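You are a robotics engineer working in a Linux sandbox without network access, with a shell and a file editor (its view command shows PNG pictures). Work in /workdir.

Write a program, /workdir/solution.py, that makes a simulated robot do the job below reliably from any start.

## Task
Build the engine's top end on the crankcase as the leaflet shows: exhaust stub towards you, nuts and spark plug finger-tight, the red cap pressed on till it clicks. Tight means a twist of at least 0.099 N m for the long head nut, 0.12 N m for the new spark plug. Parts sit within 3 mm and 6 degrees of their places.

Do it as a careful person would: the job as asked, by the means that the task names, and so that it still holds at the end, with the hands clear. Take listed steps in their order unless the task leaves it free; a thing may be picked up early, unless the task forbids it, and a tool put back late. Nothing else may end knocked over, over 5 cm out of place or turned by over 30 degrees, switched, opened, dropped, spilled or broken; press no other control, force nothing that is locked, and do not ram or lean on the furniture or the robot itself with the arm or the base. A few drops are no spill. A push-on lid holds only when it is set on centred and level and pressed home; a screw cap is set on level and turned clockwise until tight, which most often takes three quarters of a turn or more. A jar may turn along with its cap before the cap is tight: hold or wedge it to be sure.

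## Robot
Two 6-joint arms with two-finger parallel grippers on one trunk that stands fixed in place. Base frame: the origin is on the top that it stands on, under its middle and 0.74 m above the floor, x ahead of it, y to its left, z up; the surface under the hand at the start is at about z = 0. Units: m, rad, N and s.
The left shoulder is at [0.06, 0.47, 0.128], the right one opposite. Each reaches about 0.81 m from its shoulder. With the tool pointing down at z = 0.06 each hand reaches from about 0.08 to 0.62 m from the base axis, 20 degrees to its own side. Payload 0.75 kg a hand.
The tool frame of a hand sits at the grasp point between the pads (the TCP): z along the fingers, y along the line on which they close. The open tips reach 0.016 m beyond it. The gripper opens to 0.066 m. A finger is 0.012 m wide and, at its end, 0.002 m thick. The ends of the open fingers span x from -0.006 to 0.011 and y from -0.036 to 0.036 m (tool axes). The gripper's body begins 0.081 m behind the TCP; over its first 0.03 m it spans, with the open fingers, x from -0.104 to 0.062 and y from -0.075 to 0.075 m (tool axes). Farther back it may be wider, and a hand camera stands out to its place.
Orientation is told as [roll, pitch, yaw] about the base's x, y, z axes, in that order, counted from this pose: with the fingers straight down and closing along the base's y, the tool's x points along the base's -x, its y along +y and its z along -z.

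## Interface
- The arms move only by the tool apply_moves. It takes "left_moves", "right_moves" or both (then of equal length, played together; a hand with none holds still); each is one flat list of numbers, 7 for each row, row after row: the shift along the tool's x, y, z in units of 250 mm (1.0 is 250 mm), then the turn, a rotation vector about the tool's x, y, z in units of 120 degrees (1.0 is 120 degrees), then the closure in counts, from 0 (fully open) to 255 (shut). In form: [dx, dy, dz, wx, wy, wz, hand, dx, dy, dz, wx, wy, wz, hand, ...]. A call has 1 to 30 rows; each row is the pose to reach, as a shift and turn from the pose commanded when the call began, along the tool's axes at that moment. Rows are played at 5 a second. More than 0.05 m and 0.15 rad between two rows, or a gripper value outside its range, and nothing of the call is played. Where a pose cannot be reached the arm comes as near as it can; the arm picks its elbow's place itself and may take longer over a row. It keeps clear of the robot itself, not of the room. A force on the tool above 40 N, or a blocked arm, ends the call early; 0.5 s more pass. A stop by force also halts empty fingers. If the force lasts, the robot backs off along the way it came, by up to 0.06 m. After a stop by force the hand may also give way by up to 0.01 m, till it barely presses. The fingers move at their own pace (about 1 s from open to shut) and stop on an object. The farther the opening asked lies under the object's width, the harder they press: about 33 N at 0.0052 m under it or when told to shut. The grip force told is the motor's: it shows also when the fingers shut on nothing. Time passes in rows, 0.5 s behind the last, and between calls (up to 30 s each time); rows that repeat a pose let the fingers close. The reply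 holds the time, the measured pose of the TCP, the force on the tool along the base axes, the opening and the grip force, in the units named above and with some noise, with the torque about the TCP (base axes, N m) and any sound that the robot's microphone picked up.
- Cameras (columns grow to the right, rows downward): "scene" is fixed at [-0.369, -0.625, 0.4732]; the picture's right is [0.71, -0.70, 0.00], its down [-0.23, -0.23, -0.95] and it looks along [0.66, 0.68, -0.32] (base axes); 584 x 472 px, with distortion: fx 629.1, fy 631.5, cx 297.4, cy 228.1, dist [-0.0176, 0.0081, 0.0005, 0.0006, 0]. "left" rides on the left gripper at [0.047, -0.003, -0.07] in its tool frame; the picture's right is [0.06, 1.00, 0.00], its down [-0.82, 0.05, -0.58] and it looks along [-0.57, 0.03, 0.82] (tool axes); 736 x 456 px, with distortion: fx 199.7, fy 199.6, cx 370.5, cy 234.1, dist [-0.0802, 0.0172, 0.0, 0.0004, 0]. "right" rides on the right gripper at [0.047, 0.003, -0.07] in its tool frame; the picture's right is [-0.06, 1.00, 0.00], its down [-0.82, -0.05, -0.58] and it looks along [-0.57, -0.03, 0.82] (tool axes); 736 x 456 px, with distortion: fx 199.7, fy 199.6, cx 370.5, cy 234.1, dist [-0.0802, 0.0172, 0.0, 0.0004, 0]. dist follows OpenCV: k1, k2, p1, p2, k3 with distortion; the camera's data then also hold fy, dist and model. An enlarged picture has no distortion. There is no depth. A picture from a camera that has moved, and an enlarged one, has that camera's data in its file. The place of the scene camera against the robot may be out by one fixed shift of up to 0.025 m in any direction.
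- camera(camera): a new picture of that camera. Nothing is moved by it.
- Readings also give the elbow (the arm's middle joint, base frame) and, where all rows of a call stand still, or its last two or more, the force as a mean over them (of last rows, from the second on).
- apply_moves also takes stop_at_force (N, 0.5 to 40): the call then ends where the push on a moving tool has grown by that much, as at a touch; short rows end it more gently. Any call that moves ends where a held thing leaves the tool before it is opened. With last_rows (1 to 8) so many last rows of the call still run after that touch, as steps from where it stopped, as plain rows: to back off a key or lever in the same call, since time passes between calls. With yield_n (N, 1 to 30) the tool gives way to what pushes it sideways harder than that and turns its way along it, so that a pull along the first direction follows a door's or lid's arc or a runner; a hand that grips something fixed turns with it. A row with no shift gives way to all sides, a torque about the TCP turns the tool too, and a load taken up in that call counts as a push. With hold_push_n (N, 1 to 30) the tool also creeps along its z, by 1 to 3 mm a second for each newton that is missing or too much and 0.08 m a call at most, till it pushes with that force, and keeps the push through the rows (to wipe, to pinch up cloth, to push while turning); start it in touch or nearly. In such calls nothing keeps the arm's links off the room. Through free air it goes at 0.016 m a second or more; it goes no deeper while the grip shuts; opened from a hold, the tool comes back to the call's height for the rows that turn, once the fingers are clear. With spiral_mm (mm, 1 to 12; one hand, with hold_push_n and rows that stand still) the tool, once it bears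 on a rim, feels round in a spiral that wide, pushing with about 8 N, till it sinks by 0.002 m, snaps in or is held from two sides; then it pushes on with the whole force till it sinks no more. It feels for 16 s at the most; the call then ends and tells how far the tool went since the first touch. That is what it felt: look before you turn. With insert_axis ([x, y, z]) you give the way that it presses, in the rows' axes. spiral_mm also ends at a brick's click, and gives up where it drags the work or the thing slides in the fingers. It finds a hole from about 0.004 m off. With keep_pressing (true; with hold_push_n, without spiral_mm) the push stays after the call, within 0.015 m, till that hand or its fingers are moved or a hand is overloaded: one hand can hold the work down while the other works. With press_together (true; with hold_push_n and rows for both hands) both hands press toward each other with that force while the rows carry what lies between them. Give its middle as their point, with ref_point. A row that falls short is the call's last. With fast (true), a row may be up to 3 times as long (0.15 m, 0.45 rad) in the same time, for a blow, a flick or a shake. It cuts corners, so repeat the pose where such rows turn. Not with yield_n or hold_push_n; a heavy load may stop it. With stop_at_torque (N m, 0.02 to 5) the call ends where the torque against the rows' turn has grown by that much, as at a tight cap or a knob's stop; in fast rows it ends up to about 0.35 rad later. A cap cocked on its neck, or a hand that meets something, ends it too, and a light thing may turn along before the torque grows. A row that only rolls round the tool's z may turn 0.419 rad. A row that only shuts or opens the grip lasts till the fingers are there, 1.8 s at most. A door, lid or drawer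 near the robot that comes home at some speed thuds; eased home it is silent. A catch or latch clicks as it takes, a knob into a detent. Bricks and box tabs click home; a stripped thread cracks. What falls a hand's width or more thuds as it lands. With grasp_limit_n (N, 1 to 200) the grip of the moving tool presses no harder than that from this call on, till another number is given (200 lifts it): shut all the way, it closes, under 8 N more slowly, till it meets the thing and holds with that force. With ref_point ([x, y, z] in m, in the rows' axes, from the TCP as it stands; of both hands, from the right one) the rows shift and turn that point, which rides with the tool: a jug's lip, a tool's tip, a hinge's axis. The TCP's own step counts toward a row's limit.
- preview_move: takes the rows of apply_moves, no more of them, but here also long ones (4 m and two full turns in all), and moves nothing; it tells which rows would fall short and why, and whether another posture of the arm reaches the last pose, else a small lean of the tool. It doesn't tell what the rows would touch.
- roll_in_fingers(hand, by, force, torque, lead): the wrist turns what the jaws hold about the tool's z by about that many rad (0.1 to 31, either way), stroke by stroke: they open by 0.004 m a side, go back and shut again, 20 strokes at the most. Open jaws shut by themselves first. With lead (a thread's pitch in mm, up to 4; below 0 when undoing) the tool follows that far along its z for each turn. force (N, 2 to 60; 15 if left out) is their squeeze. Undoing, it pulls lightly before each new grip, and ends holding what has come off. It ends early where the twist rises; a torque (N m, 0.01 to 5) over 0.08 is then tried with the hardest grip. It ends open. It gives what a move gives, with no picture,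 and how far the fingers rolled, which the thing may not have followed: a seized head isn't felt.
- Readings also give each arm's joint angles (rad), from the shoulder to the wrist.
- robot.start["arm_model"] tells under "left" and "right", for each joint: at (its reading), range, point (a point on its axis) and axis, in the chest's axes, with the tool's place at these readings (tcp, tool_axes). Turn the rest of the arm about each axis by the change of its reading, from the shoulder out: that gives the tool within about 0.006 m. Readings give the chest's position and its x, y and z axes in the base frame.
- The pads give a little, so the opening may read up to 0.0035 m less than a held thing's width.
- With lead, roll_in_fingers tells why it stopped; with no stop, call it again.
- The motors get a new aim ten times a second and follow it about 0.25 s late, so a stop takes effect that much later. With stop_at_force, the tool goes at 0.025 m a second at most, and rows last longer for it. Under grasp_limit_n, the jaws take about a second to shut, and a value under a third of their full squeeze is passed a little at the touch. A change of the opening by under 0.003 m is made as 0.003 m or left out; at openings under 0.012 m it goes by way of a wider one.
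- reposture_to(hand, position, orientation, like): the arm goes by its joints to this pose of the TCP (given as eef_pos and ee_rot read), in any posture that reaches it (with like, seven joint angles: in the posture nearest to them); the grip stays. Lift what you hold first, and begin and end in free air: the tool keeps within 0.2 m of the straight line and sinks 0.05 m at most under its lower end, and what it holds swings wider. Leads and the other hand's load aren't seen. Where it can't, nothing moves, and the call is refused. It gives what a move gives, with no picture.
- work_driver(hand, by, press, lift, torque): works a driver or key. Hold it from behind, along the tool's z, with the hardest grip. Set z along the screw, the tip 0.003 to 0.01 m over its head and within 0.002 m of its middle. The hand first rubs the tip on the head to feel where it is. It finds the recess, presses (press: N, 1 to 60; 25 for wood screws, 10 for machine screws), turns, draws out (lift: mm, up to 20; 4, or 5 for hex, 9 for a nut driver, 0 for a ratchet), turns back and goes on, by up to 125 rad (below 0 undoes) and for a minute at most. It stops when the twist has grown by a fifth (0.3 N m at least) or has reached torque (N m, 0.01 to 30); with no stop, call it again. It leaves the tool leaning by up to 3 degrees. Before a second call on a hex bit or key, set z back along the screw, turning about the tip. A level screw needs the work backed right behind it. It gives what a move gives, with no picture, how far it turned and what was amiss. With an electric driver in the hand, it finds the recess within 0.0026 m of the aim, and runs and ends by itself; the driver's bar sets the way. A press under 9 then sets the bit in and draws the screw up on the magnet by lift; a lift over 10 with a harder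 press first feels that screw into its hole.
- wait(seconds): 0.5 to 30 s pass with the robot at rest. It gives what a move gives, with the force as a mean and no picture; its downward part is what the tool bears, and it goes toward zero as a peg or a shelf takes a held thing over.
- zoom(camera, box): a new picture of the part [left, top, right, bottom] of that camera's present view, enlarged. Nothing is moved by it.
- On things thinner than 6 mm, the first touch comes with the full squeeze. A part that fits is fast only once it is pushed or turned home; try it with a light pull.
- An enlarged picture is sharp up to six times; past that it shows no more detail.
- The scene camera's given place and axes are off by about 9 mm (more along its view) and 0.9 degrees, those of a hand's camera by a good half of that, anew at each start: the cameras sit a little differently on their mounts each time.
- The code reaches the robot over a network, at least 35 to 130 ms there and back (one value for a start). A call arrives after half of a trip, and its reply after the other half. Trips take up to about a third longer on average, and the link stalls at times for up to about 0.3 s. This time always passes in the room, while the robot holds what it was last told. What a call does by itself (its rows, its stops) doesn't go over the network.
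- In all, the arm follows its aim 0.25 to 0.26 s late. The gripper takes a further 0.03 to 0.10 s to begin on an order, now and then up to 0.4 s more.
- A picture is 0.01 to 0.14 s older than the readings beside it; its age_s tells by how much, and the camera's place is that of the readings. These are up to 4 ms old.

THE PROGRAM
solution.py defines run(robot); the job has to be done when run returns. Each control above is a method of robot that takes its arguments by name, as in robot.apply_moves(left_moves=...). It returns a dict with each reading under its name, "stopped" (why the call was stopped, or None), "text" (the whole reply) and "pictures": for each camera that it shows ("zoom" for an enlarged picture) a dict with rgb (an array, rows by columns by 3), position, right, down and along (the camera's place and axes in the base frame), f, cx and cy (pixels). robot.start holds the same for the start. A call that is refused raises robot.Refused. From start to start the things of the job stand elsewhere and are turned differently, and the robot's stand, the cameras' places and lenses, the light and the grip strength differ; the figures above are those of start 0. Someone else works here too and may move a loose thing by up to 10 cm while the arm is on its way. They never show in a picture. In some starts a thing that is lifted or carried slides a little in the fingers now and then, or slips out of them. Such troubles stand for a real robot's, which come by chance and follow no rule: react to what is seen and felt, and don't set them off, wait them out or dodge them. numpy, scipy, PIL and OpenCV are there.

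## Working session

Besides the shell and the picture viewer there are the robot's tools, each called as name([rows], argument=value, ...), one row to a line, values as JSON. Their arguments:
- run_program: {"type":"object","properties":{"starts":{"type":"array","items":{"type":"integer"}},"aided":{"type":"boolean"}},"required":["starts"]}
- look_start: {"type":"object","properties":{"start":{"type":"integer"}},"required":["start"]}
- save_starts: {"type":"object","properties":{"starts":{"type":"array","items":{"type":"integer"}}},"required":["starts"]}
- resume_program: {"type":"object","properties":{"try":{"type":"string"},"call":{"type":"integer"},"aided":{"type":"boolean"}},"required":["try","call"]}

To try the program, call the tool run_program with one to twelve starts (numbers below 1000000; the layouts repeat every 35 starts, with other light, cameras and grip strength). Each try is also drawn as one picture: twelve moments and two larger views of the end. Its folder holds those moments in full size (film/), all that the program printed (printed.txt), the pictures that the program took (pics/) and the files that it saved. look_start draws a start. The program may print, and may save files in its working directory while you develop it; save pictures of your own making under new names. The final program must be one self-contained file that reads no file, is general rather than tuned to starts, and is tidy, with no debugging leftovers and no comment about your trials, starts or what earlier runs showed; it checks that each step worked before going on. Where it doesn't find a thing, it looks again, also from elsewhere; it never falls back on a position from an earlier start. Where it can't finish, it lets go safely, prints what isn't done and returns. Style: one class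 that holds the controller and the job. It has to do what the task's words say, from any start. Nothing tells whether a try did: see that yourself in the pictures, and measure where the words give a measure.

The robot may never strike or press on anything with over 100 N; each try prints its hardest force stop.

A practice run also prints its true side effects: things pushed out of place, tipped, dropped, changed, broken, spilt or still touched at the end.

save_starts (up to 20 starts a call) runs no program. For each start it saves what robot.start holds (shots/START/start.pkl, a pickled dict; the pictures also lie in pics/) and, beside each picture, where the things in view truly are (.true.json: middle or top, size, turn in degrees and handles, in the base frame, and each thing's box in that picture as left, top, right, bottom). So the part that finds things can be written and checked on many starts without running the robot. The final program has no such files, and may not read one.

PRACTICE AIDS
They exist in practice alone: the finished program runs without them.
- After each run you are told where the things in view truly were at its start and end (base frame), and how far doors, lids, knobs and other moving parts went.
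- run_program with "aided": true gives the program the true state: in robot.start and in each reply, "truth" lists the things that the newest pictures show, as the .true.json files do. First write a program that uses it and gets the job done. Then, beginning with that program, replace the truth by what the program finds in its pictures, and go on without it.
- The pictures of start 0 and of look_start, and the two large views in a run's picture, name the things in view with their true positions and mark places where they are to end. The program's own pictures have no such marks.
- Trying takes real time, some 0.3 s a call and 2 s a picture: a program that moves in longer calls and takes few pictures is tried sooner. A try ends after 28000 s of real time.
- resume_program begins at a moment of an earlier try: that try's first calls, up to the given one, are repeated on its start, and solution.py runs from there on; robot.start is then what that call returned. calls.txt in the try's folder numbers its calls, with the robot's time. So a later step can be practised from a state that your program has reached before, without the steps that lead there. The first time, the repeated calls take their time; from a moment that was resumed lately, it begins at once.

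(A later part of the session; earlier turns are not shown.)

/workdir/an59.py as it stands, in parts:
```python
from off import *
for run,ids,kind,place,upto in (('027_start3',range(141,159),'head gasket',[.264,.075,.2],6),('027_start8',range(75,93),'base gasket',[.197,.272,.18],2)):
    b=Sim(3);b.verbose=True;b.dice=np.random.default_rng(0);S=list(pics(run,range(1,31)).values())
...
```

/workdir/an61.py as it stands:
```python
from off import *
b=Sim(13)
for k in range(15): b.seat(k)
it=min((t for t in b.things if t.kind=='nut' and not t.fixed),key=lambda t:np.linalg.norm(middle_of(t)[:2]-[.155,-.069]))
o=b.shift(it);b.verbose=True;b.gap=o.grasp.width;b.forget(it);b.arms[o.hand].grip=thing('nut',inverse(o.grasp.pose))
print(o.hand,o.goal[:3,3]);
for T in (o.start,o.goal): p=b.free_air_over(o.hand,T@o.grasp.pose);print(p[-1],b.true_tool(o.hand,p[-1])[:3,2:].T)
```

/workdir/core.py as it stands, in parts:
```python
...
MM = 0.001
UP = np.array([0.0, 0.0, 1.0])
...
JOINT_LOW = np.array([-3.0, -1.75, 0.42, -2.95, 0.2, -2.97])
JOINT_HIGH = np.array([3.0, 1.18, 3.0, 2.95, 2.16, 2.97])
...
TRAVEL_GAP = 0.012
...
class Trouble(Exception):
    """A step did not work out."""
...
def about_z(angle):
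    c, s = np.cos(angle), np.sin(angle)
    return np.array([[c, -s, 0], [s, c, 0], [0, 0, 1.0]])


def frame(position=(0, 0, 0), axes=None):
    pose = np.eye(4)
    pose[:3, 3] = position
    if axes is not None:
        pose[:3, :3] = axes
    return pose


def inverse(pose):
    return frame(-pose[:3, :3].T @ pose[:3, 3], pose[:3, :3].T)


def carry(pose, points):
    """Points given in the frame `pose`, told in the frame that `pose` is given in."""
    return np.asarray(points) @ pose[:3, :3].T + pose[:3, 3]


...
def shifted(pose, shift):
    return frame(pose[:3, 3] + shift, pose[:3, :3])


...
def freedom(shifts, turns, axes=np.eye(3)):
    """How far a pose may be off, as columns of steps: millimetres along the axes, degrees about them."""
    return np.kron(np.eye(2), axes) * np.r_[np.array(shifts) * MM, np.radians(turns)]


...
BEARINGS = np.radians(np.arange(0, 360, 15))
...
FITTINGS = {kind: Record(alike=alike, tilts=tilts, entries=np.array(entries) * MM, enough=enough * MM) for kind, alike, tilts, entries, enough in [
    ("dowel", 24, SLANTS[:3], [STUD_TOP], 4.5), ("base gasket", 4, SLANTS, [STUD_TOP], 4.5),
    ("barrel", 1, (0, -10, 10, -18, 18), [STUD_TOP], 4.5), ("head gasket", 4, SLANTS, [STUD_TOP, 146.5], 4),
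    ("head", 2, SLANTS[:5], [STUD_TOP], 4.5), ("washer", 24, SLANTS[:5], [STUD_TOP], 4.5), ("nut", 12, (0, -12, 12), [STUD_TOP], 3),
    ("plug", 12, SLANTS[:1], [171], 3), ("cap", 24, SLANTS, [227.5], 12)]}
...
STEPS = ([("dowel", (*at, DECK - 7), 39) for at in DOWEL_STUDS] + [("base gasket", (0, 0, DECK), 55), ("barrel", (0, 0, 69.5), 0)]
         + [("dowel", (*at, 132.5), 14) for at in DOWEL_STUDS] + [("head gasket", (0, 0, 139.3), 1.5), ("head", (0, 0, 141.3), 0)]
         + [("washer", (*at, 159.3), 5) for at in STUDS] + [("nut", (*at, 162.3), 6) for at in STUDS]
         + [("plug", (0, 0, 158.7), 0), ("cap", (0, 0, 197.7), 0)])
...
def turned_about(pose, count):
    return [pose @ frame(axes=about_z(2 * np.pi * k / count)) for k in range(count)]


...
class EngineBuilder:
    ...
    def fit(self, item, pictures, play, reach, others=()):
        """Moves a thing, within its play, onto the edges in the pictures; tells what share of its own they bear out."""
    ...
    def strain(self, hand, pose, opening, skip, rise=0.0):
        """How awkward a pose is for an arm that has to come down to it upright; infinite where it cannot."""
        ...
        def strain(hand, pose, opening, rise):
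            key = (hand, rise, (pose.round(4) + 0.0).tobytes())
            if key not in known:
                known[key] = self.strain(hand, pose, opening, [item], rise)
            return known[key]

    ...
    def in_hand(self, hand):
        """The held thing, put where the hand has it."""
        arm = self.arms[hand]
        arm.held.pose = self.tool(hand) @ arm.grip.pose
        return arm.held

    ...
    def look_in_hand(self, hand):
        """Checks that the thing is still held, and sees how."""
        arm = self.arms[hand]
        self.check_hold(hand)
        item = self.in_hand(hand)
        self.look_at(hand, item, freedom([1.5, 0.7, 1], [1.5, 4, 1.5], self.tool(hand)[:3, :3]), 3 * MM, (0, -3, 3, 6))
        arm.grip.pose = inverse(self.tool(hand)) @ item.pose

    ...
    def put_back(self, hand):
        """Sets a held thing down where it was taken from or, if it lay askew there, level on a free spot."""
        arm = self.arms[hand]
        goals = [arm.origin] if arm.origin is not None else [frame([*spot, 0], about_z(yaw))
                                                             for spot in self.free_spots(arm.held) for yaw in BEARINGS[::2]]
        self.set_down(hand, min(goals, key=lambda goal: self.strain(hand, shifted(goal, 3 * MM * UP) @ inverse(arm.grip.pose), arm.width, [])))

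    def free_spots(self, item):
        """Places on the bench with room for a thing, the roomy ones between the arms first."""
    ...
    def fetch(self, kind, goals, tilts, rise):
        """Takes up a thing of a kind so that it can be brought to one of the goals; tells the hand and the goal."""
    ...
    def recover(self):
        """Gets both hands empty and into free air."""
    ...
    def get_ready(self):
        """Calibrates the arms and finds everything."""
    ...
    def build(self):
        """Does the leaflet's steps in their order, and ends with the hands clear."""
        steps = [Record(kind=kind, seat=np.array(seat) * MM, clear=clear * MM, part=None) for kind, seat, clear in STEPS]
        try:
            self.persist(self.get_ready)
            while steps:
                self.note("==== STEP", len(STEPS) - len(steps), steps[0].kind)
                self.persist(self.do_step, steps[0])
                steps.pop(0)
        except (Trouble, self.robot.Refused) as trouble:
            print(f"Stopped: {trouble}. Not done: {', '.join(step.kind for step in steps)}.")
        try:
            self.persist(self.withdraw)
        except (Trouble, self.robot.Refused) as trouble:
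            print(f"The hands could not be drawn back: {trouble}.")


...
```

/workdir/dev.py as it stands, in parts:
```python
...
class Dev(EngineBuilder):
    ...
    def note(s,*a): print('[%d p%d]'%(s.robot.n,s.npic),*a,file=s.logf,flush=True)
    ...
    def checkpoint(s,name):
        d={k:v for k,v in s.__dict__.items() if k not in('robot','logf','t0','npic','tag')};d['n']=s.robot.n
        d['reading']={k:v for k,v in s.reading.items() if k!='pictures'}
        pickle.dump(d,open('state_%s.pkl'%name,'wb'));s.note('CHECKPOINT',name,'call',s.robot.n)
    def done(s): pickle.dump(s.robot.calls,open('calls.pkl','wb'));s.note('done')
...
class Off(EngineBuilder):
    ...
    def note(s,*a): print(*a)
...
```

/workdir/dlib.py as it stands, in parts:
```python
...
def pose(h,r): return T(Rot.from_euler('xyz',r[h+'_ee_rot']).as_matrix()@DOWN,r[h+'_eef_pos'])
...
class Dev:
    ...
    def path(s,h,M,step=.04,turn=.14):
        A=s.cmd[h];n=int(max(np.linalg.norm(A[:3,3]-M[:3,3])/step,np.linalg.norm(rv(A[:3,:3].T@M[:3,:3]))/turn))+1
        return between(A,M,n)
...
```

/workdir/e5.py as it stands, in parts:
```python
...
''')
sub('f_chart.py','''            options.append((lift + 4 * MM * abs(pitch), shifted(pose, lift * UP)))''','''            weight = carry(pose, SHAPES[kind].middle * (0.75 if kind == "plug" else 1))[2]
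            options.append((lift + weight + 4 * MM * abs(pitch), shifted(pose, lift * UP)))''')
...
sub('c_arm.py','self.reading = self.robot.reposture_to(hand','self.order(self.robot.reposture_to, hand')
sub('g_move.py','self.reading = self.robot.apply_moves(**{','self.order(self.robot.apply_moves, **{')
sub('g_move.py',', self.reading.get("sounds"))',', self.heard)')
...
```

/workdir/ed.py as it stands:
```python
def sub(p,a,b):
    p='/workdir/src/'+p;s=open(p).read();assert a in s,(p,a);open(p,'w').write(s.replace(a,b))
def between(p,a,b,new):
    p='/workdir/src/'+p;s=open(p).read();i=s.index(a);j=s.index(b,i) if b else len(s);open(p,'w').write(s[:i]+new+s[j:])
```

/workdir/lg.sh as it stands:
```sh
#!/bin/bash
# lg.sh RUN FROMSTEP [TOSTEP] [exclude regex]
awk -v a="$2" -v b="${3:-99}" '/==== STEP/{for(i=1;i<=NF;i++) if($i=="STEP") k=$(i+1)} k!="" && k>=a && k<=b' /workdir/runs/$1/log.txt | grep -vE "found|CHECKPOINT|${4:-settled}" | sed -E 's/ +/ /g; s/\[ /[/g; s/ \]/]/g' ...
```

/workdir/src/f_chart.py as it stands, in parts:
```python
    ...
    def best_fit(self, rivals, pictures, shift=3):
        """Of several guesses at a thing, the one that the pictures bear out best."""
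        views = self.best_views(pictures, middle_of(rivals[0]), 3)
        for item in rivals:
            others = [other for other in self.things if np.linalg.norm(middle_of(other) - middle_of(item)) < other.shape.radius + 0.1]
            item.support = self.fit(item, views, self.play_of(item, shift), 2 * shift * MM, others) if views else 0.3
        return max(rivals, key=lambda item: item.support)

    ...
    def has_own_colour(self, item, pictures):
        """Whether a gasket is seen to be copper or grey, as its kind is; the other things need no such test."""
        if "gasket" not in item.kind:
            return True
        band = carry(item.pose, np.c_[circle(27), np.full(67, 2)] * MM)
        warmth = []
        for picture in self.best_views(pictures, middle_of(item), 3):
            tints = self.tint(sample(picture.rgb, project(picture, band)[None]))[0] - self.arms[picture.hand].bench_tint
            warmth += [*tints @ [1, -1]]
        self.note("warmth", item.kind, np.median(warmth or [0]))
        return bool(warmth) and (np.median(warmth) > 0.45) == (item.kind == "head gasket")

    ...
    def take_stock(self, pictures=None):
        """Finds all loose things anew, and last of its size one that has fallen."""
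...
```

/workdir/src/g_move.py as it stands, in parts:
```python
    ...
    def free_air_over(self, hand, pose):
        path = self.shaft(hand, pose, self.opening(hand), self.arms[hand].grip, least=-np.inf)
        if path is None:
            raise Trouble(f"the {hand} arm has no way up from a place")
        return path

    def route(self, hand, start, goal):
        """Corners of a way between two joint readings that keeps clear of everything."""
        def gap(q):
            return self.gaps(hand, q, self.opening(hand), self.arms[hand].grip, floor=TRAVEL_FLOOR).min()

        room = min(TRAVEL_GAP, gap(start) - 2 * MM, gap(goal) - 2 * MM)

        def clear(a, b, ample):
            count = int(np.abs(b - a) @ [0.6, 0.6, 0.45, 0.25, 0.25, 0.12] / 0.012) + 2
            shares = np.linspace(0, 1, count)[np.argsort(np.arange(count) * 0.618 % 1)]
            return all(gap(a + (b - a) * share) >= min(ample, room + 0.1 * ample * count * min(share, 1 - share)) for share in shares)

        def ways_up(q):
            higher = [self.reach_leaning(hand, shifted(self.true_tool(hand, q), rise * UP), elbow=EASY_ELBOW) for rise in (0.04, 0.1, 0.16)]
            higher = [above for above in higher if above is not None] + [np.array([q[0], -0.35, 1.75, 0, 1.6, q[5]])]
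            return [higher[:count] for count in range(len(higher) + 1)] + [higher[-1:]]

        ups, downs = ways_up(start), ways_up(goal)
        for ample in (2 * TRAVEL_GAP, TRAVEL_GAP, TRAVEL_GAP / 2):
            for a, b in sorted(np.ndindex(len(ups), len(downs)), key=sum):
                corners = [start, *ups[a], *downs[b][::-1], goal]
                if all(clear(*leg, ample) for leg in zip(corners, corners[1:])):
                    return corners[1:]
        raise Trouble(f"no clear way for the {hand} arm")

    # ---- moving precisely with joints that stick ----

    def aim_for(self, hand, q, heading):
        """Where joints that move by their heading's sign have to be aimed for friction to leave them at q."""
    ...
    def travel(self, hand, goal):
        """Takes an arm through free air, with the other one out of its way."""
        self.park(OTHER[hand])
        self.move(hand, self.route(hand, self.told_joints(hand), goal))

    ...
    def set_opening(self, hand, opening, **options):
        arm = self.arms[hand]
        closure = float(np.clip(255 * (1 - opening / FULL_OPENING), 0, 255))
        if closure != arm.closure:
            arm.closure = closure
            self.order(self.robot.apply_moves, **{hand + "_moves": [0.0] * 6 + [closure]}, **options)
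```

```bash
cd /workdir; cat > e6.py <<'E'
from ed import *
between('g_move.py','        ups, downs = ways_up(start), ways_up(goal)','    # ---- moving precisely','''        ups, downs = ways_up(start), ways_up(goal)
        ways = [[*ups[a], *downs[b][::-1]] for a, b in sorted(np.ndindex(len(ups), len(downs)), key=sum)]
        detours = np.clip((ups[-2][-2] + downs[-2][-2]) / 2 + self.dice.normal(0, [0.3, 0.25, 0.3, 0.3, 0.3, 1.2], (150, 6)), JOINT_LOW, JOINT_HIGH)
        detours = [[*ups[k % 3], via, *downs[k % 3][::-1]] for k, via in enumerate(detours)]
        for ample, choice in ((2, ways), (1, ways), (1, detours), (0.5, ways), (0.5, detours)):
            for way in choice:
                if all(clear(*leg, ample * TRAVEL_GAP) for leg in zip([start, *way], [*way, goal])):
                    return [*way, goal]
        raise Trouble(f"no clear way for the {hand} arm")

''')
sub('g_move.py','''(ups[-2][-2] + downs[-2][-2]) / 2 + self.dice''','''(start + goal) / 2 + self.dice''')
sub('g_move.py','''[[*ups[k % 3], via, *downs[k % 3][::-1]] for''','''[[*ups[k % 2], via, *downs[k % 2][::-1]] for''')
sub('g_move.py','''(150, 6)), JOINT_LOW, JOINT_HIGH)''','''(150, 6)),
                          JOINT_LOW + 0.1, JOINT_HIGH - 0.1)''')
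sub('f_chart.py','''        for item in rivals:
            self.best_fit([item], pictures, 2)
''','''        for item in rivals:
            item.support = self.fit(item, pictures, freedom([2] * 3, [3] * 3), 4 * MM, self.things)
''')
E
python e6.py; ./build.sh; cat >> an61.py <<'E'
t0=time.time();print(np.array(b.route(o.hand,*[b.free_air_over(o.hand,T@o.grasp.pose)[-1] for T in (o.start,o.goal)])),time.time()-t0)
E
python an61.py | tail -4;  python an59.py 2>&1 | sed 's/np.float64//g' | cut -c1-300 | grep -E "fallen|027|Error"
cat > drop.py <<'E'
from dev import *
def experiment(robot):
    S=int(os.getcwd().split('start')[-1]);b=Dev(robot);rng=np.random.default_rng(S);t0=time.time()
    kind,plan=PLANS[S]
    try:
        b.get_ready();b.checkpoint('ready')
        k=[s[0] for s in STEPS].index(kind);f=FITTINGS[kind];h=.15
        goals=turned_about(b.engine.pose@frame([0,0,h]),f.alike);step=Record(kind=kind,seat=np.array(STEPS[k][1])*MM,clear=0,part=None)
        for n,where in enumerate(plan+['end']):
            def get():
                if b.slipped is not None: b.fallen,b.slipped=b.slipped,None;b.checkpoint(f'fall{n}');b.take_stock()
                return b.fetch(kind,goals,f.tilts,.027)
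            b.note('==== STEP',n,where)
            for a in range(4):
                try:
                    if a or n: b.recover()
                    hand,_=get();break
                except Trouble as e: b.note('TROUBLE',e);b.failed+=b.trying
            else: print('gave up at',n);break
            arm=b.arms[hand];b.failed=[];b.look_in_hand(hand);b.note('GOT',n,a)
            if where=='end' or time.time()-t0>LIMIT: b.put_back(hand);break
            if where=='flat': arm.origin=None;b.put_back(hand);continue
            board=[t for t in b.things if t.kind=='board'][0];a=rng.uniform(0,6.28)
            place={'bench':b.free_spots(arm.held)[3],'engine':b.engine.pose[:2,3]+rng.uniform(.012,.04)*np.array([np.cos(a),np.sin(a)]),
                   'side':b.engine.pose[:2,3]+[.07*np.cos(a),.09*np.sin(a)],'board':carry(board.pose,[rng.uniform(-.08,.08),-np.sign(board.pose[1,1])*-.07,0])[:2]}[where]
            T=min((frame([*place,.185],about_z(y+a))@inverse(arm.grip.pose) for y in BEARINGS[::3]),key=lambda T:b.strain(hand,shifted(T,-.03*UP),.02,b.things))
            b.travel(hand,b.free_air_over(hand,T)[-1]);b.set_opening(hand,arm.width+.012);b.set_opening(hand,0);b.note('DROPPED',where,b.in_hand(hand).pose[:3,3],b.heard)
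    except Exception: b.note(traceback.format_exc());print('CRASH')
    b.robot.camera(camera='scene');b.done()
LIMIT=1300
PLANS={19:('base gasket',['flat','board','engine','side','engine']),20:('head gasket',['engine','side','engine','board','flat']),
       21:('barrel',['bench','side','engine','board']),24:('head',['bench','side','engine','board']),
       25:('barrel',['engine','board','side']),27:('head',['engine','board','side'])}
E
cat > solution.py <<'E'
import sys; sys.path.insert(0,'/workdir')
from drop import experiment as run
E
```

```text
[[-1.3942  0.6601  0.851   0.0064  1.5426  2.1293]
 [-1.242   0.2003  1.8167  0.2208  1.6043  2.87  ]
 [-1.5064  0.0035  1.8417 -0.0003  1.2922  1.6352]
 [-1.5064  0.0474  1.9288 -0.0003  1.1611  1.6353]] 0.639580249786377
fallen [(0.23, 0.373, 0.039, 0.191, 0.38), (0.29, 0.355, 0.033, 0.152, 0.37), (0.25, 0.374, 0.035, 0.189, 0.36), (0.28, 0.371, 0.031, 0.186, 0.36), (0.46, 0.38, 0.027, 0.118, 0.2), (0.21, 0.37, 0.028, 0.181, 0.35)]
027_start3 12.2 0.47755288681033015 [0.379  0.028  0.1111] [-0.9796 -0.0174  0.2002]
fallen [(0.49, 0.183, 0.309, 0.012, 0.97), (0.5, 0.183, 0.309, 0.012, 0.97), (0.49, 0.183, 0.309, 0.012, 0.97), (0.49, 0.183, 0.309, 0.012, 0.97), (0.49, 0.183, 0.309, 0.012, 0.97), (0.5, 0.183, 0.309, 0.012, 0.97)]
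027_start8 9.2 0.49633678534347325 [0.183  0.3086 0.0115] [ 0.1401 -0.2032  0.9691]
```

```bash
cd /workdir; cat solution.py
```

```text
import sys; sys.path.insert(0,'/workdir')
from drop import experiment as run
```

run_program(starts=[19,20,21,24,25,27], aided=true)

```text
start 19: the program ran to its end; ended at 198 s after 120 calls; force stops 0; side effects: engine base gasket is still touched; picture: runs/030_start19/film.png
truly, at the start (base frame, m): grey base gasket middle [0.152, 0.294, 0.016], turned -65.0 degrees; copper head gasket middle [0.413, 0.319, 0.016], turned -79.0 degrees; black cylinder barrel middle [0.401, 0.155, 0.035], turned -14.0 degrees; finned cylinder head middle [0.131, 0.116, 0.015], turned 142.0 degrees; hollow dowel middle [0.275, 0.034, 0.015], turned 59.0 degrees; thick washer middle [0.264, -0.155, 0.021], turned -90.0 degrees; hollow dowel middle [0.484, -0.006, 0.007], turned 79.0 degrees; thick washer middle [0.264, -0.199, 0.021], turned -90.0 degrees; hollow dowel middle [0.365, -0.335, 0.007], turned -6.0 degrees; thick washer middle [0.264, -0.243, 0.021], turned -90.0 degrees; hollow dowel middle [0.318, -0.305, 0.016], turned -20.0 degrees; thick washer middle [0.264, -0.287, 0.021], turned -90.0 degrees; long head nut middle [0.562, -0.244, 0.007], turned -55.0 degrees; long head nut middle [0.25, -0.36, 0.007], turned 153.0 degrees; long head nut middle [0.226, -0.152, 0.016], turned 133.0 degrees; long head nut middle [0.14, -0.022, 0.007], turned -139.0 degrees
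truly, at the end (base frame, m): grey base gasket middle [0.154, 0.294, 0.096], turned -65.0 degrees; copper head gasket middle [0.413, 0.319, 0.016], turned -79.0 degrees; black cylinder barrel middle [0.401, 0.155, 0.035], turned -14.0 degrees; finned cylinder head middle [0.131, 0.116, 0.015], turned 142.0 degrees; thick washer middle [0.264, -0.155, 0.021], turned -90.0 degrees; hollow dowel middle [0.484, -0.006, 0.007], turned 79.0 degrees; thick washer middle [0.264, -0.199, 0.021], turned -90.0 degrees; hollow dowel middle [0.365, -0.335, 0.007], turned -6.0 degrees; thick washer middle [0.264, -0.243, 0.021], turned -90.0 degrees; hollow dowel middle [0.318, -0.305, 0.016], turned -20.0 degrees; thick washer middle [0.264, -0.287, 0.021], turned -90.0 degrees; long head nut middle [0.562, -0.244, 0.007], turned -55.0 degrees; long head nut middle [0.25, -0.36, 0.007], turned 153.0 degrees; long head nut middle [0.226, -0.152, 0.016], turned 133.0 degrees; long head nut middle [0.14, -0.022, 0.007], turned -139.0 degrees; new spark plug middle [0.432, -0.187, 0.01], turned -84.0 degrees
CRASH

start 20: the program ran to its end; ended at 560 s after 340 calls; force stops 0; side effects: engine head gasket is still touched; picture: runs/030_start20/film.png
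truly, at the start (base frame, m): grey base gasket middle [0.224, 0.245, 0.016], turned -86.0 degrees; copper head gasket middle [0.365, 0.334, 0.016], turned -95.0 degrees; black cylinder barrel middle [0.367, 0.165, 0.035], turned -170.0 degrees; finned cylinder head middle [0.118, -0.071, 0.015], turned 89.0 degrees; hollow dowel middle [0.236, 0.175, 0.007], turned -13.0 degrees; thick washer middle [0.316, -0.197, 0.021], turned -91.0 degrees; hollow dowel middle [0.441, -0.013, 0.007], turned 154.0 degrees; thick washer middle [0.316, -0.241, 0.021], turned -91.0 degrees; hollow dowel middle [0.412, -0.181, 0.016], turned 13.0 degrees; thick washer middle [0.315, -0.285, 0.021], turned -91.0 degrees; hollow dowel middle [0.423, -0.332, 0.016], turned -37.0 degrees; thick washer middle [0.314, -0.329, 0.021], turned -91.0 degrees; long head nut middle [0.41, -0.061, 0.007], turned 19.0 degrees; long head nut middle [0.206, -0.117, 0.007], turned 41.0 degrees; long head nut middle [0.244, 0.108, 0.007], turned -34.0 degrees; long head nut middle [0.513, -0.23, 0.007], turned 96.0 degrees
truly, at the end (base frame, m): grey base gasket middle [0.224, 0.245, 0.016], turned -86.0 degrees; copper head gasket middle [0.33, 0.003, 0.184], turned 146.0 degrees; black cylinder barrel middle [0.367, 0.165, 0.035], turned -170.0 degrees; finned cylinder head middle [0.117, -0.069, 0.015], turned 91.0 degrees; hollow dowel middle [0.236, 0.175, 0.007], turned -13.0 degrees; thick washer middle [0.316, -0.197, 0.021], turned -91.0 degrees; hollow dowel middle [0.441, -0.013, 0.007], turned 154.0 degrees; thick washer middle [0.316, -0.241, 0.021], turned -91.0 degrees; hollow dowel middle [0.412, -0.181, 0.016], turned 13.0 degrees; thick washer middle [0.315, -0.285, 0.021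], turned -91.0 degrees; hollow dowel middle [0.423, -0.332, 0.016], turned -37.0 degrees; thick washer middle [0.314, -0.329, 0.021], turned -91.0 degrees; long head nut middle [0.41, -0.061, 0.007], turned 19.0 degrees; long head nut middle [0.206, -0.117, 0.007], turned 41.0 degrees; long head nut middle [0.244, 0.108, 0.007], turned -34.0 degrees; long head nut middle [0.513, -0.23, 0.007], turned 96.0 degrees
CRASH

start 21: the program ran to its end; ended at 197 s after 120 calls; force stops 0; side effects: engine barrel is still touched; picture: runs/030_start21/film.png
truly, at the start (base frame, m): grey base gasket middle [0.199, 0.323, 0.016], turned -61.0 degrees; copper head gasket middle [0.313, 0.338, 0.016], turned -97.0 degrees; black cylinder barrel middle [0.336, 0.16, 0.035], turned 44.0 degrees; finned cylinder head middle [0.134, 0.155, 0.015], turned -97.0 degrees; hollow dowel middle [0.133, -0.06, 0.007], turned -35.0 degrees; thick washer middle [0.258, -0.112, 0.021], turned -90.0 degrees; hollow dowel middle [0.113, -0.278, 0.007], turned 155.0 degrees; thick washer middle [0.258, -0.156, 0.021], turned -90.0 degrees; hollow dowel middle [0.3, -0.287, 0.007], turned 126.0 degrees; thick washer middle [0.258, -0.2, 0.021], turned -90.0 degrees; hollow dowel middle [0.152, -0.127, 0.007], turned 100.0 degrees; thick washer middle [0.258, -0.244, 0.021], turned -90.0 degrees; long head nut middle [0.388, -0.08, 0.007], turned 76.0 degrees; long head nut middle [0.345, 0.002, 0.007], turned 60.0 degrees; long head nut middle [0.094, -0.007, 0.007], turned 29.0 degrees; long head nut middle [0.365, -0.178, 0.016], turned 10.0 degrees
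truly, at the end (base frame, m): grey base gasket middle [0.199, 0.323, 0.016], turned -61.0 degrees; copper head gasket middle [0.313, 0.338, 0.016], turned -97.0 degrees; black cylinder barrel middle [0.337, 0.162, 0.118], turned 44.0 degrees; finned cylinder head middle [0.134, 0.155, 0.015], turned -97.0 degrees; hollow dowel middle [0.133, -0.06, 0.007], turned -35.0 degrees; thick washer middle [0.258, -0.112, 0.021], turned -90.0 degrees; hollow dowel middle [0.113, -0.278, 0.007], turned 155.0 degrees; thick washer middle [0.258, -0.156, 0.021], turned -90.0 degrees; hollow dowel middle [0.3, -0.287, 0.007], turned 126.0 degrees; thick washer middle [0.258, -0.2, 0.021], turned -90.0 degrees; hollow dowel middle [0.152, -0.127, 0.007], turned 100.0 degrees; thick washer middle [0.258, -0.244, 0.021], turned -90.0 degrees; long head nut middle [0.388, -0.08, 0.007], turned 76.0 degrees; long head nut middle [0.345, 0.002, 0.007], turned 60.0 degrees; long head nut middle [0.094, -0.007, 0.007], turned 29.0 degrees; long head nut middle [0.365, -0.178, 0.016], turned 10.0 degrees
CRASH

start 24: the program ran to its end; ended at 209 s after 120 calls; force stops 0; side effects: engine head is still touched; picture: runs/030_start24/film.png
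truly, at the start (base frame, m): grey base gasket middle [0.203, 0.204, 0.016], turned -114.0 degrees; copper head gasket middle [0.431, 0.244, 0.016], turned -75.0 degrees; black cylinder barrel middle [0.432, -0.006, 0.035], turned 155.0 degrees; finned cylinder head middle [0.123, 0.018, 0.015], turned -94.0 degrees; hollow dowel middle [0.33, 0.045, 0.015], turned -109.0 degrees; thick washer middle [0.308, -0.162, 0.021], turned -90.0 degrees; hollow dowel middle [0.159, -0.056, 0.007], turned 151.0 degrees; thick washer middle [0.308, -0.206, 0.021], turned -90.0 degrees; hollow dowel middle [0.338, -0.116, 0.007], turned 106.0 degrees; thick washer middle [0.308, -0.25, 0.021], turned -90.0 degrees; hollow dowel middle [0.234, -0.134, 0.005], turned 15.0 degrees; thick washer middle [0.308, -0.294, 0.021], turned -90.0 degrees; long head nut middle [0.288, 0.063, 0.007], turned 103.0 degrees; long head nut middle [0.195, -0.153, 0.007], turned 56.0 degrees; long head nut middle [0.474, -0.195, 0.007], turned -70.0 degrees; long head nut middle [0.387, -0.383, 0.007], turned 25.0 degrees
truly, at the end (base frame, m): grey base gasket middle [0.203, 0.204, 0.016], turned -114.0 degrees; copper head gasket middle [0.431, 0.244, 0.016], turned -75.0 degrees; black cylinder barrel middle [0.432, -0.006, 0.035], turned 155.0 degrees; finned cylinder head middle [0.123, 0.017, 0.099], turned -94.0 degrees; hollow dowel middle [0.33, 0.045, 0.015], turned -109.0 degrees; thick washer middle [0.308, -0.162, 0.021], turned -90.0 degrees; thick washer middle [0.308, -0.206, 0.021], turned -90.0 degrees; hollow dowel middle [0.338, -0.116, 0.007], turned 106.0 degrees; thick washer middle [0.308, -0.25, 0.021], turned -90.0 degrees; hollow dowel middle [0.234, -0.134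, 0.005], turned 15.0 degrees; thick washer middle [0.308, -0.294, 0.021], turned -90.0 degrees; long head nut middle [0.288, 0.063, 0.007], turned 103.0 degrees; long head nut middle [0.195, -0.153, 0.007], turned 56.0 degrees; long head nut middle [0.474, -0.195, 0.007], turned -70.0 degrees; long head nut middle [0.387, -0.383, 0.007], turned 25.0 degrees; new spark plug middle [0.478, -0.336, 0.01], turned -23.0 degrees
CRASH

start 25: the program ran to its end; ended at 201 s after 120 calls; force stops 0; side effects: engine barrel is still touched; picture: runs/030_start25/film.png
truly, at the start (base frame, m): grey base gasket middle [0.276, 0.421, 0.016], turned -110.0 degrees; copper head gasket middle [0.392, 0.422, 0.016], turned -117.0 degrees; black cylinder barrel middle [0.386, 0.226, 0.035], turned 35.0 degrees; finned cylinder head middle [0.206, 0.296, 0.015], turned -88.0 degrees; hollow dowel middle [0.433, 0.087, 0.007], turned 137.0 degrees; thick washer middle [0.258, -0.012, 0.021], turned -90.0 degrees; hollow dowel middle [0.131, 0.009, 0.007], turned -150.0 degrees; thick washer middle [0.258, -0.056, 0.021], turned -90.0 degrees; hollow dowel middle [0.371, 0.076, 0.007], turned 85.0 degrees; thick washer middle [0.258, -0.1, 0.021], turned -90.0 degrees; hollow dowel middle [0.122, 0.067, 0.007], turned -108.0 degrees; thick washer middle [0.258, -0.144, 0.021], turned -90.0 degrees; long head nut middle [0.438, -0.057, 0.007], turned -73.0 degrees; long head nut middle [0.197, -0.214, 0.007], turned -62.0 degrees; long head nut middle [0.447, -0.121, 0.007], turned -165.0 degrees; long head nut middle [0.096, -0.086, 0.007], turned -129.0 degrees
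truly, at the end (base frame, m): grey base gasket middle [0.276, 0.421, 0.016], turned -110.0 degrees; copper head gasket middle [0.392, 0.422, 0.016], turned -117.0 degrees; black cylinder barrel middle [0.385, 0.228, 0.115], turned 34.0 degrees; finned cylinder head middle [0.206, 0.296, 0.015], turned -88.0 degrees; hollow dowel middle [0.433, 0.087, 0.007], turned 137.0 degrees; thick washer middle [0.258, -0.012, 0.021], turned -90.0 degrees; hollow dowel middle [0.131, 0.009, 0.007], turned -150.0 degrees; thick washer middle [0.258, -0.056, 0.021], turned -90.0 degrees; hollow dowel middle [0.371, 0.076, 0.007], turned 85.0 degrees; thick washer middle [0.258, -0.1, 0.021], turned -90.0 degrees; hollow dowel middle [0.122, 0.067, 0.007], turned -108.0 degrees; thick washer middle [0.258, -0.144, 0.021], turned -90.0 degrees; long head nut middle [0.438, -0.057, 0.007], turned -73.0 degrees; long head nut middle [0.197, -0.214, 0.007], turned -62.0 degrees; long head nut middle [0.447, -0.121, 0.007], turned -165.0 degrees; long head nut middle [0.096, -0.086, 0.007], turned -129.0 degrees
CRASH

start 27: the program ran to its end; ended at 197 s after 122 calls; force stops 0; side effects: none; picture: runs/030_start27/film.png
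truly, at the start (base frame, m): grey base gasket middle [0.264, 0.393, 0.016], turned -69.0 degrees; copper head gasket middle [0.393, 0.361, 0.016], turned -84.0 degrees; black cylinder barrel middle [0.432, 0.229, 0.035], turned -53.0 degrees; finned cylinder head middle [0.177, 0.267, 0.015], turned 41.0 degrees; hollow dowel middle [0.262, 0.204, 0.007], turned -162.0 degrees; thick washer middle [0.34, -0.076, 0.021], turned -89.0 degrees; hollow dowel middle [0.197, -0.093, 0.007], turned 44.0 degrees; thick washer middle [0.341, -0.12, 0.021], turned -89.0 degrees; hollow dowel middle [0.406, 0.052, 0.007], turned -65.0 degrees; thick washer middle [0.342, -0.164, 0.021], turned -89.0 degrees; hollow dowel middle [0.247, 0.059, 0.015], turned -86.0 degrees; thick washer middle [0.343, -0.208, 0.021], turned -89.0 degrees; long head nut middle [0.181, 0.142, 0.007], turned 88.0 degrees; long head nut middle [0.093, -0.014, 0.007], turned -7.0 degrees; long head nut middle [0.44, 0.014, 0.007], turned -152.0 degrees; long head nut middle [0.487, 0.08, 0.007], turned -142.0 degrees
truly, at the end (base frame, m): grey base gasket middle [0.264, 0.393, 0.016], turned -69.0 degrees; copper head gasket middle [0.393, 0.361, 0.016], turned -84.0 degrees; black cylinder barrel middle [0.432, 0.229, 0.035], turned -53.0 degrees; finned cylinder head middle [0.18, 0.268, 0.015], turned 46.0 degrees; hollow dowel middle [0.262, 0.204, 0.007], turned -162.0 degrees; thick washer middle [0.34, -0.076, 0.021], turned -89.0 degrees; hollow dowel middle [0.197, -0.093, 0.007], turned 44.0 degrees; thick washer middle [0.341, -0.12, 0.021], turned -89.0 degrees; hollow dowel middle [0.406, 0.052, 0.007], turned -65.0 degrees; thick washer middle [0.342, -0.164, 0.021], turned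 -89.0 degrees; hollow dowel middle [0.247, 0.059, 0.015], turned -86.0 degrees; thick washer middle [0.343, -0.208, 0.021], turned -89.0 degrees; long head nut middle [0.181, 0.142, 0.007], turned 88.0 degrees; long head nut middle [0.093, -0.014, 0.007], turned -7.0 degrees; long head nut middle [0.44, 0.014, 0.007], turned -152.0 degrees; long head nut middle [0.487, 0.08, 0.007], turned -142.0 degrees
CRASH
```

```bash
cd /workdir; for s in 19 21 24 25 27; do tail -5 runs/030_start$s/log.txt | head -3 | cut -c1-140; done; W=200 ./lg.sh 030_start20 0 9 "settled|board |stub|barrel |head 0" | cut -c1-260 | tail -42
```

```text
  File "/workdir/core.py", line 1313, in free_air_over
    raise Trouble(f"the {hand} arm has no way up from a place")
core.Trouble: the left arm has no way up from a place
    place={'bench':b.free_spots(arm.held)[3],'engine':b.engine.pose[:2,3]+rng.uniform(.012,.04)*np.array([np.cos(a),np.sin(a)]),
                   ~~~~~~~~~~~~~~~~~~~~~~^^^
IndexError: list index out of range
  File "/workdir/core.py", line 1313, in free_air_over
    raise Trouble(f"the {hand} arm has no way up from a place")
core.Trouble: the right arm has no way up from a place
    place={'bench':b.free_spots(arm.held)[3],'engine':b.engine.pose[:2,3]+rng.uniform(.012,.04)*np.array([np.cos(a),np.sin(a)]),
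                   ~~~~~~~~~~~~~~~~~~~~~~^^^
IndexError: list index out of range
  File "/workdir/core.py", line 1600, in check_hold
    raise Trouble(f"the {self.arms[hand].held.kind} slipped out of the fingers")
core.Trouble: the head slipped out of the fingers
[182 p79] look head gasket [0.82] [0.2 0.4 -0.2 -0.7 -2.1 1.7]
[185 p80] look head gasket [0.82] [0.3 -0.3 0.4 -2.6 -0.5 1.3]
[186 p80] closed 0.016 [-0.6 0.3 -0.5 -0. -2.7 1.2]
[188 p81] look head gasket [0.8, 0.42, 0.78, 0.18] [1.3 -0.2 -1.5 -11.6 36.4 -32.7]
[188 p81] GOT 1 0
[191 p81] DROPPED side [0.2281 -0.0396 0.1918] thud
[191 p81] ==== STEP 2 engine
[246 p104] base gasket 0.68 0.86 [0.2254 0.2431 0.0152]
[246 p104] warmth base gasket 0.051010146737098694
[246 p104] fallen [(0.55, 0.107, -0.035, 0.02, 0.93), (0.48, 0.295, -0.169, 0.038, 0.24), (0.55, 0.107, -0.035, 0.02, 0.93), (0.48, 0.295, -0.169, 0.037, 0.24), (0.45, 0.285, -0.17, 0.034, 0.24), (0.3
[246 p104] warmth head gasket 0.8747978359460831
[248 p105] examine head gasket [0.84] True [0.1082 -0.0347 0.0222]
[248 p105] plan head gasket right 2.42 296 [1.41 0.62 1.33 0.01 1.58 0.67] [1.03 0.41 1.21 0.06 1.52 1.01]
[251 p106] look head gasket [0.84] [-1.3 1.2 -0.2 0.5 -1.8 0.2]
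[253 p107] look head gasket [0.86] [0.1 -0.1 -0.9 -1.3 3.5 -1.8]
[261 p108] look head gasket [0.86] [-0.4 0.1 0. -0.7 -0.2 1.7]
[262 p108] closed 0.016 [-0.1 0. 0.9 5.7 3.3 -0.8]
[264 p109] look head gasket [0.84, 0.54, 0.82, 0.41] [-0.2 0.1 -1.1 -16.6 -16.3 6.6]
[264 p109] GOT 2 0
[267 p109] DROPPED engine [0.3305 -0.0076 0.1929] thud
[267 p109] ==== STEP 3 board
[323 p132] base gasket 0.68 0.74 [0.2245 0.2434 0.0135]
[323 p132] warmth base gasket 0.04877902567386627
[323 p132] fallen [(0.44, 0.307, -0.173, 0.015, 0.34), (0.45, 0.315, -0.169, 0.025, 0.35), (0.46, 0.311, -0.172, 0.017, 0.34), (0.46, 0.329, 0.001, 0.055, 0.54), (0.47, 0.299, -0.17, 0.024, 0.35), (0.
[323 p132] warmth head gasket 0.9169297367334366
[326 p133] examine head gasket [0.67] False [0.3297 0.0018 0.0572]
[326 p133] plan head gasket left 4.65 292 [-0.7 0.92 0.99 -1.01 1.5 1.49] [-1.1 0.65 0.8 0. 1.69 -1.08]
[329 p134] look head gasket [0.76] [0.2 -0.9 -1.4 3.4 2. -2.9]
[331 p135] look head gasket [0.86] [0.5 0.1 -0.2 -1.3 1.4 0.5]
[336 p136] look head gasket [0.85] [-0.4 0.3 -0.6 2.4 2.1 -0.7]
[337 p136] closed 0.016 [0.2 -0.1 -0.3 2.6 -0.3 -6.9]
[339 p137] look head gasket [0.85, 0.82, 0.82, 0.16] [0.7 -0.1 0.3 28. -15.1 -20.2]
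[339 p137] GOT 3 0
[339 p137] Traceback (most recent call last):
 File "/workdir/drop.py", line 27, in experiment
 b.travel(hand,b.free_air_over(hand,T)[-1]);b.set_opening(hand,arm.width+.012);b.set_opening(hand,0);b.note('DROPPED',where,b.in_hand(hand).pose[:3,3],b.heard)
 ~~~~~~~~~~~~~~~^^^^^^^^
 File "/workdir/core.py", line 1313, in free_air_over
 raise Trouble(f"the {hand} arm has no way up from a place")
core.Trouble: the left arm has no way up from a place

[340 p137] done
```

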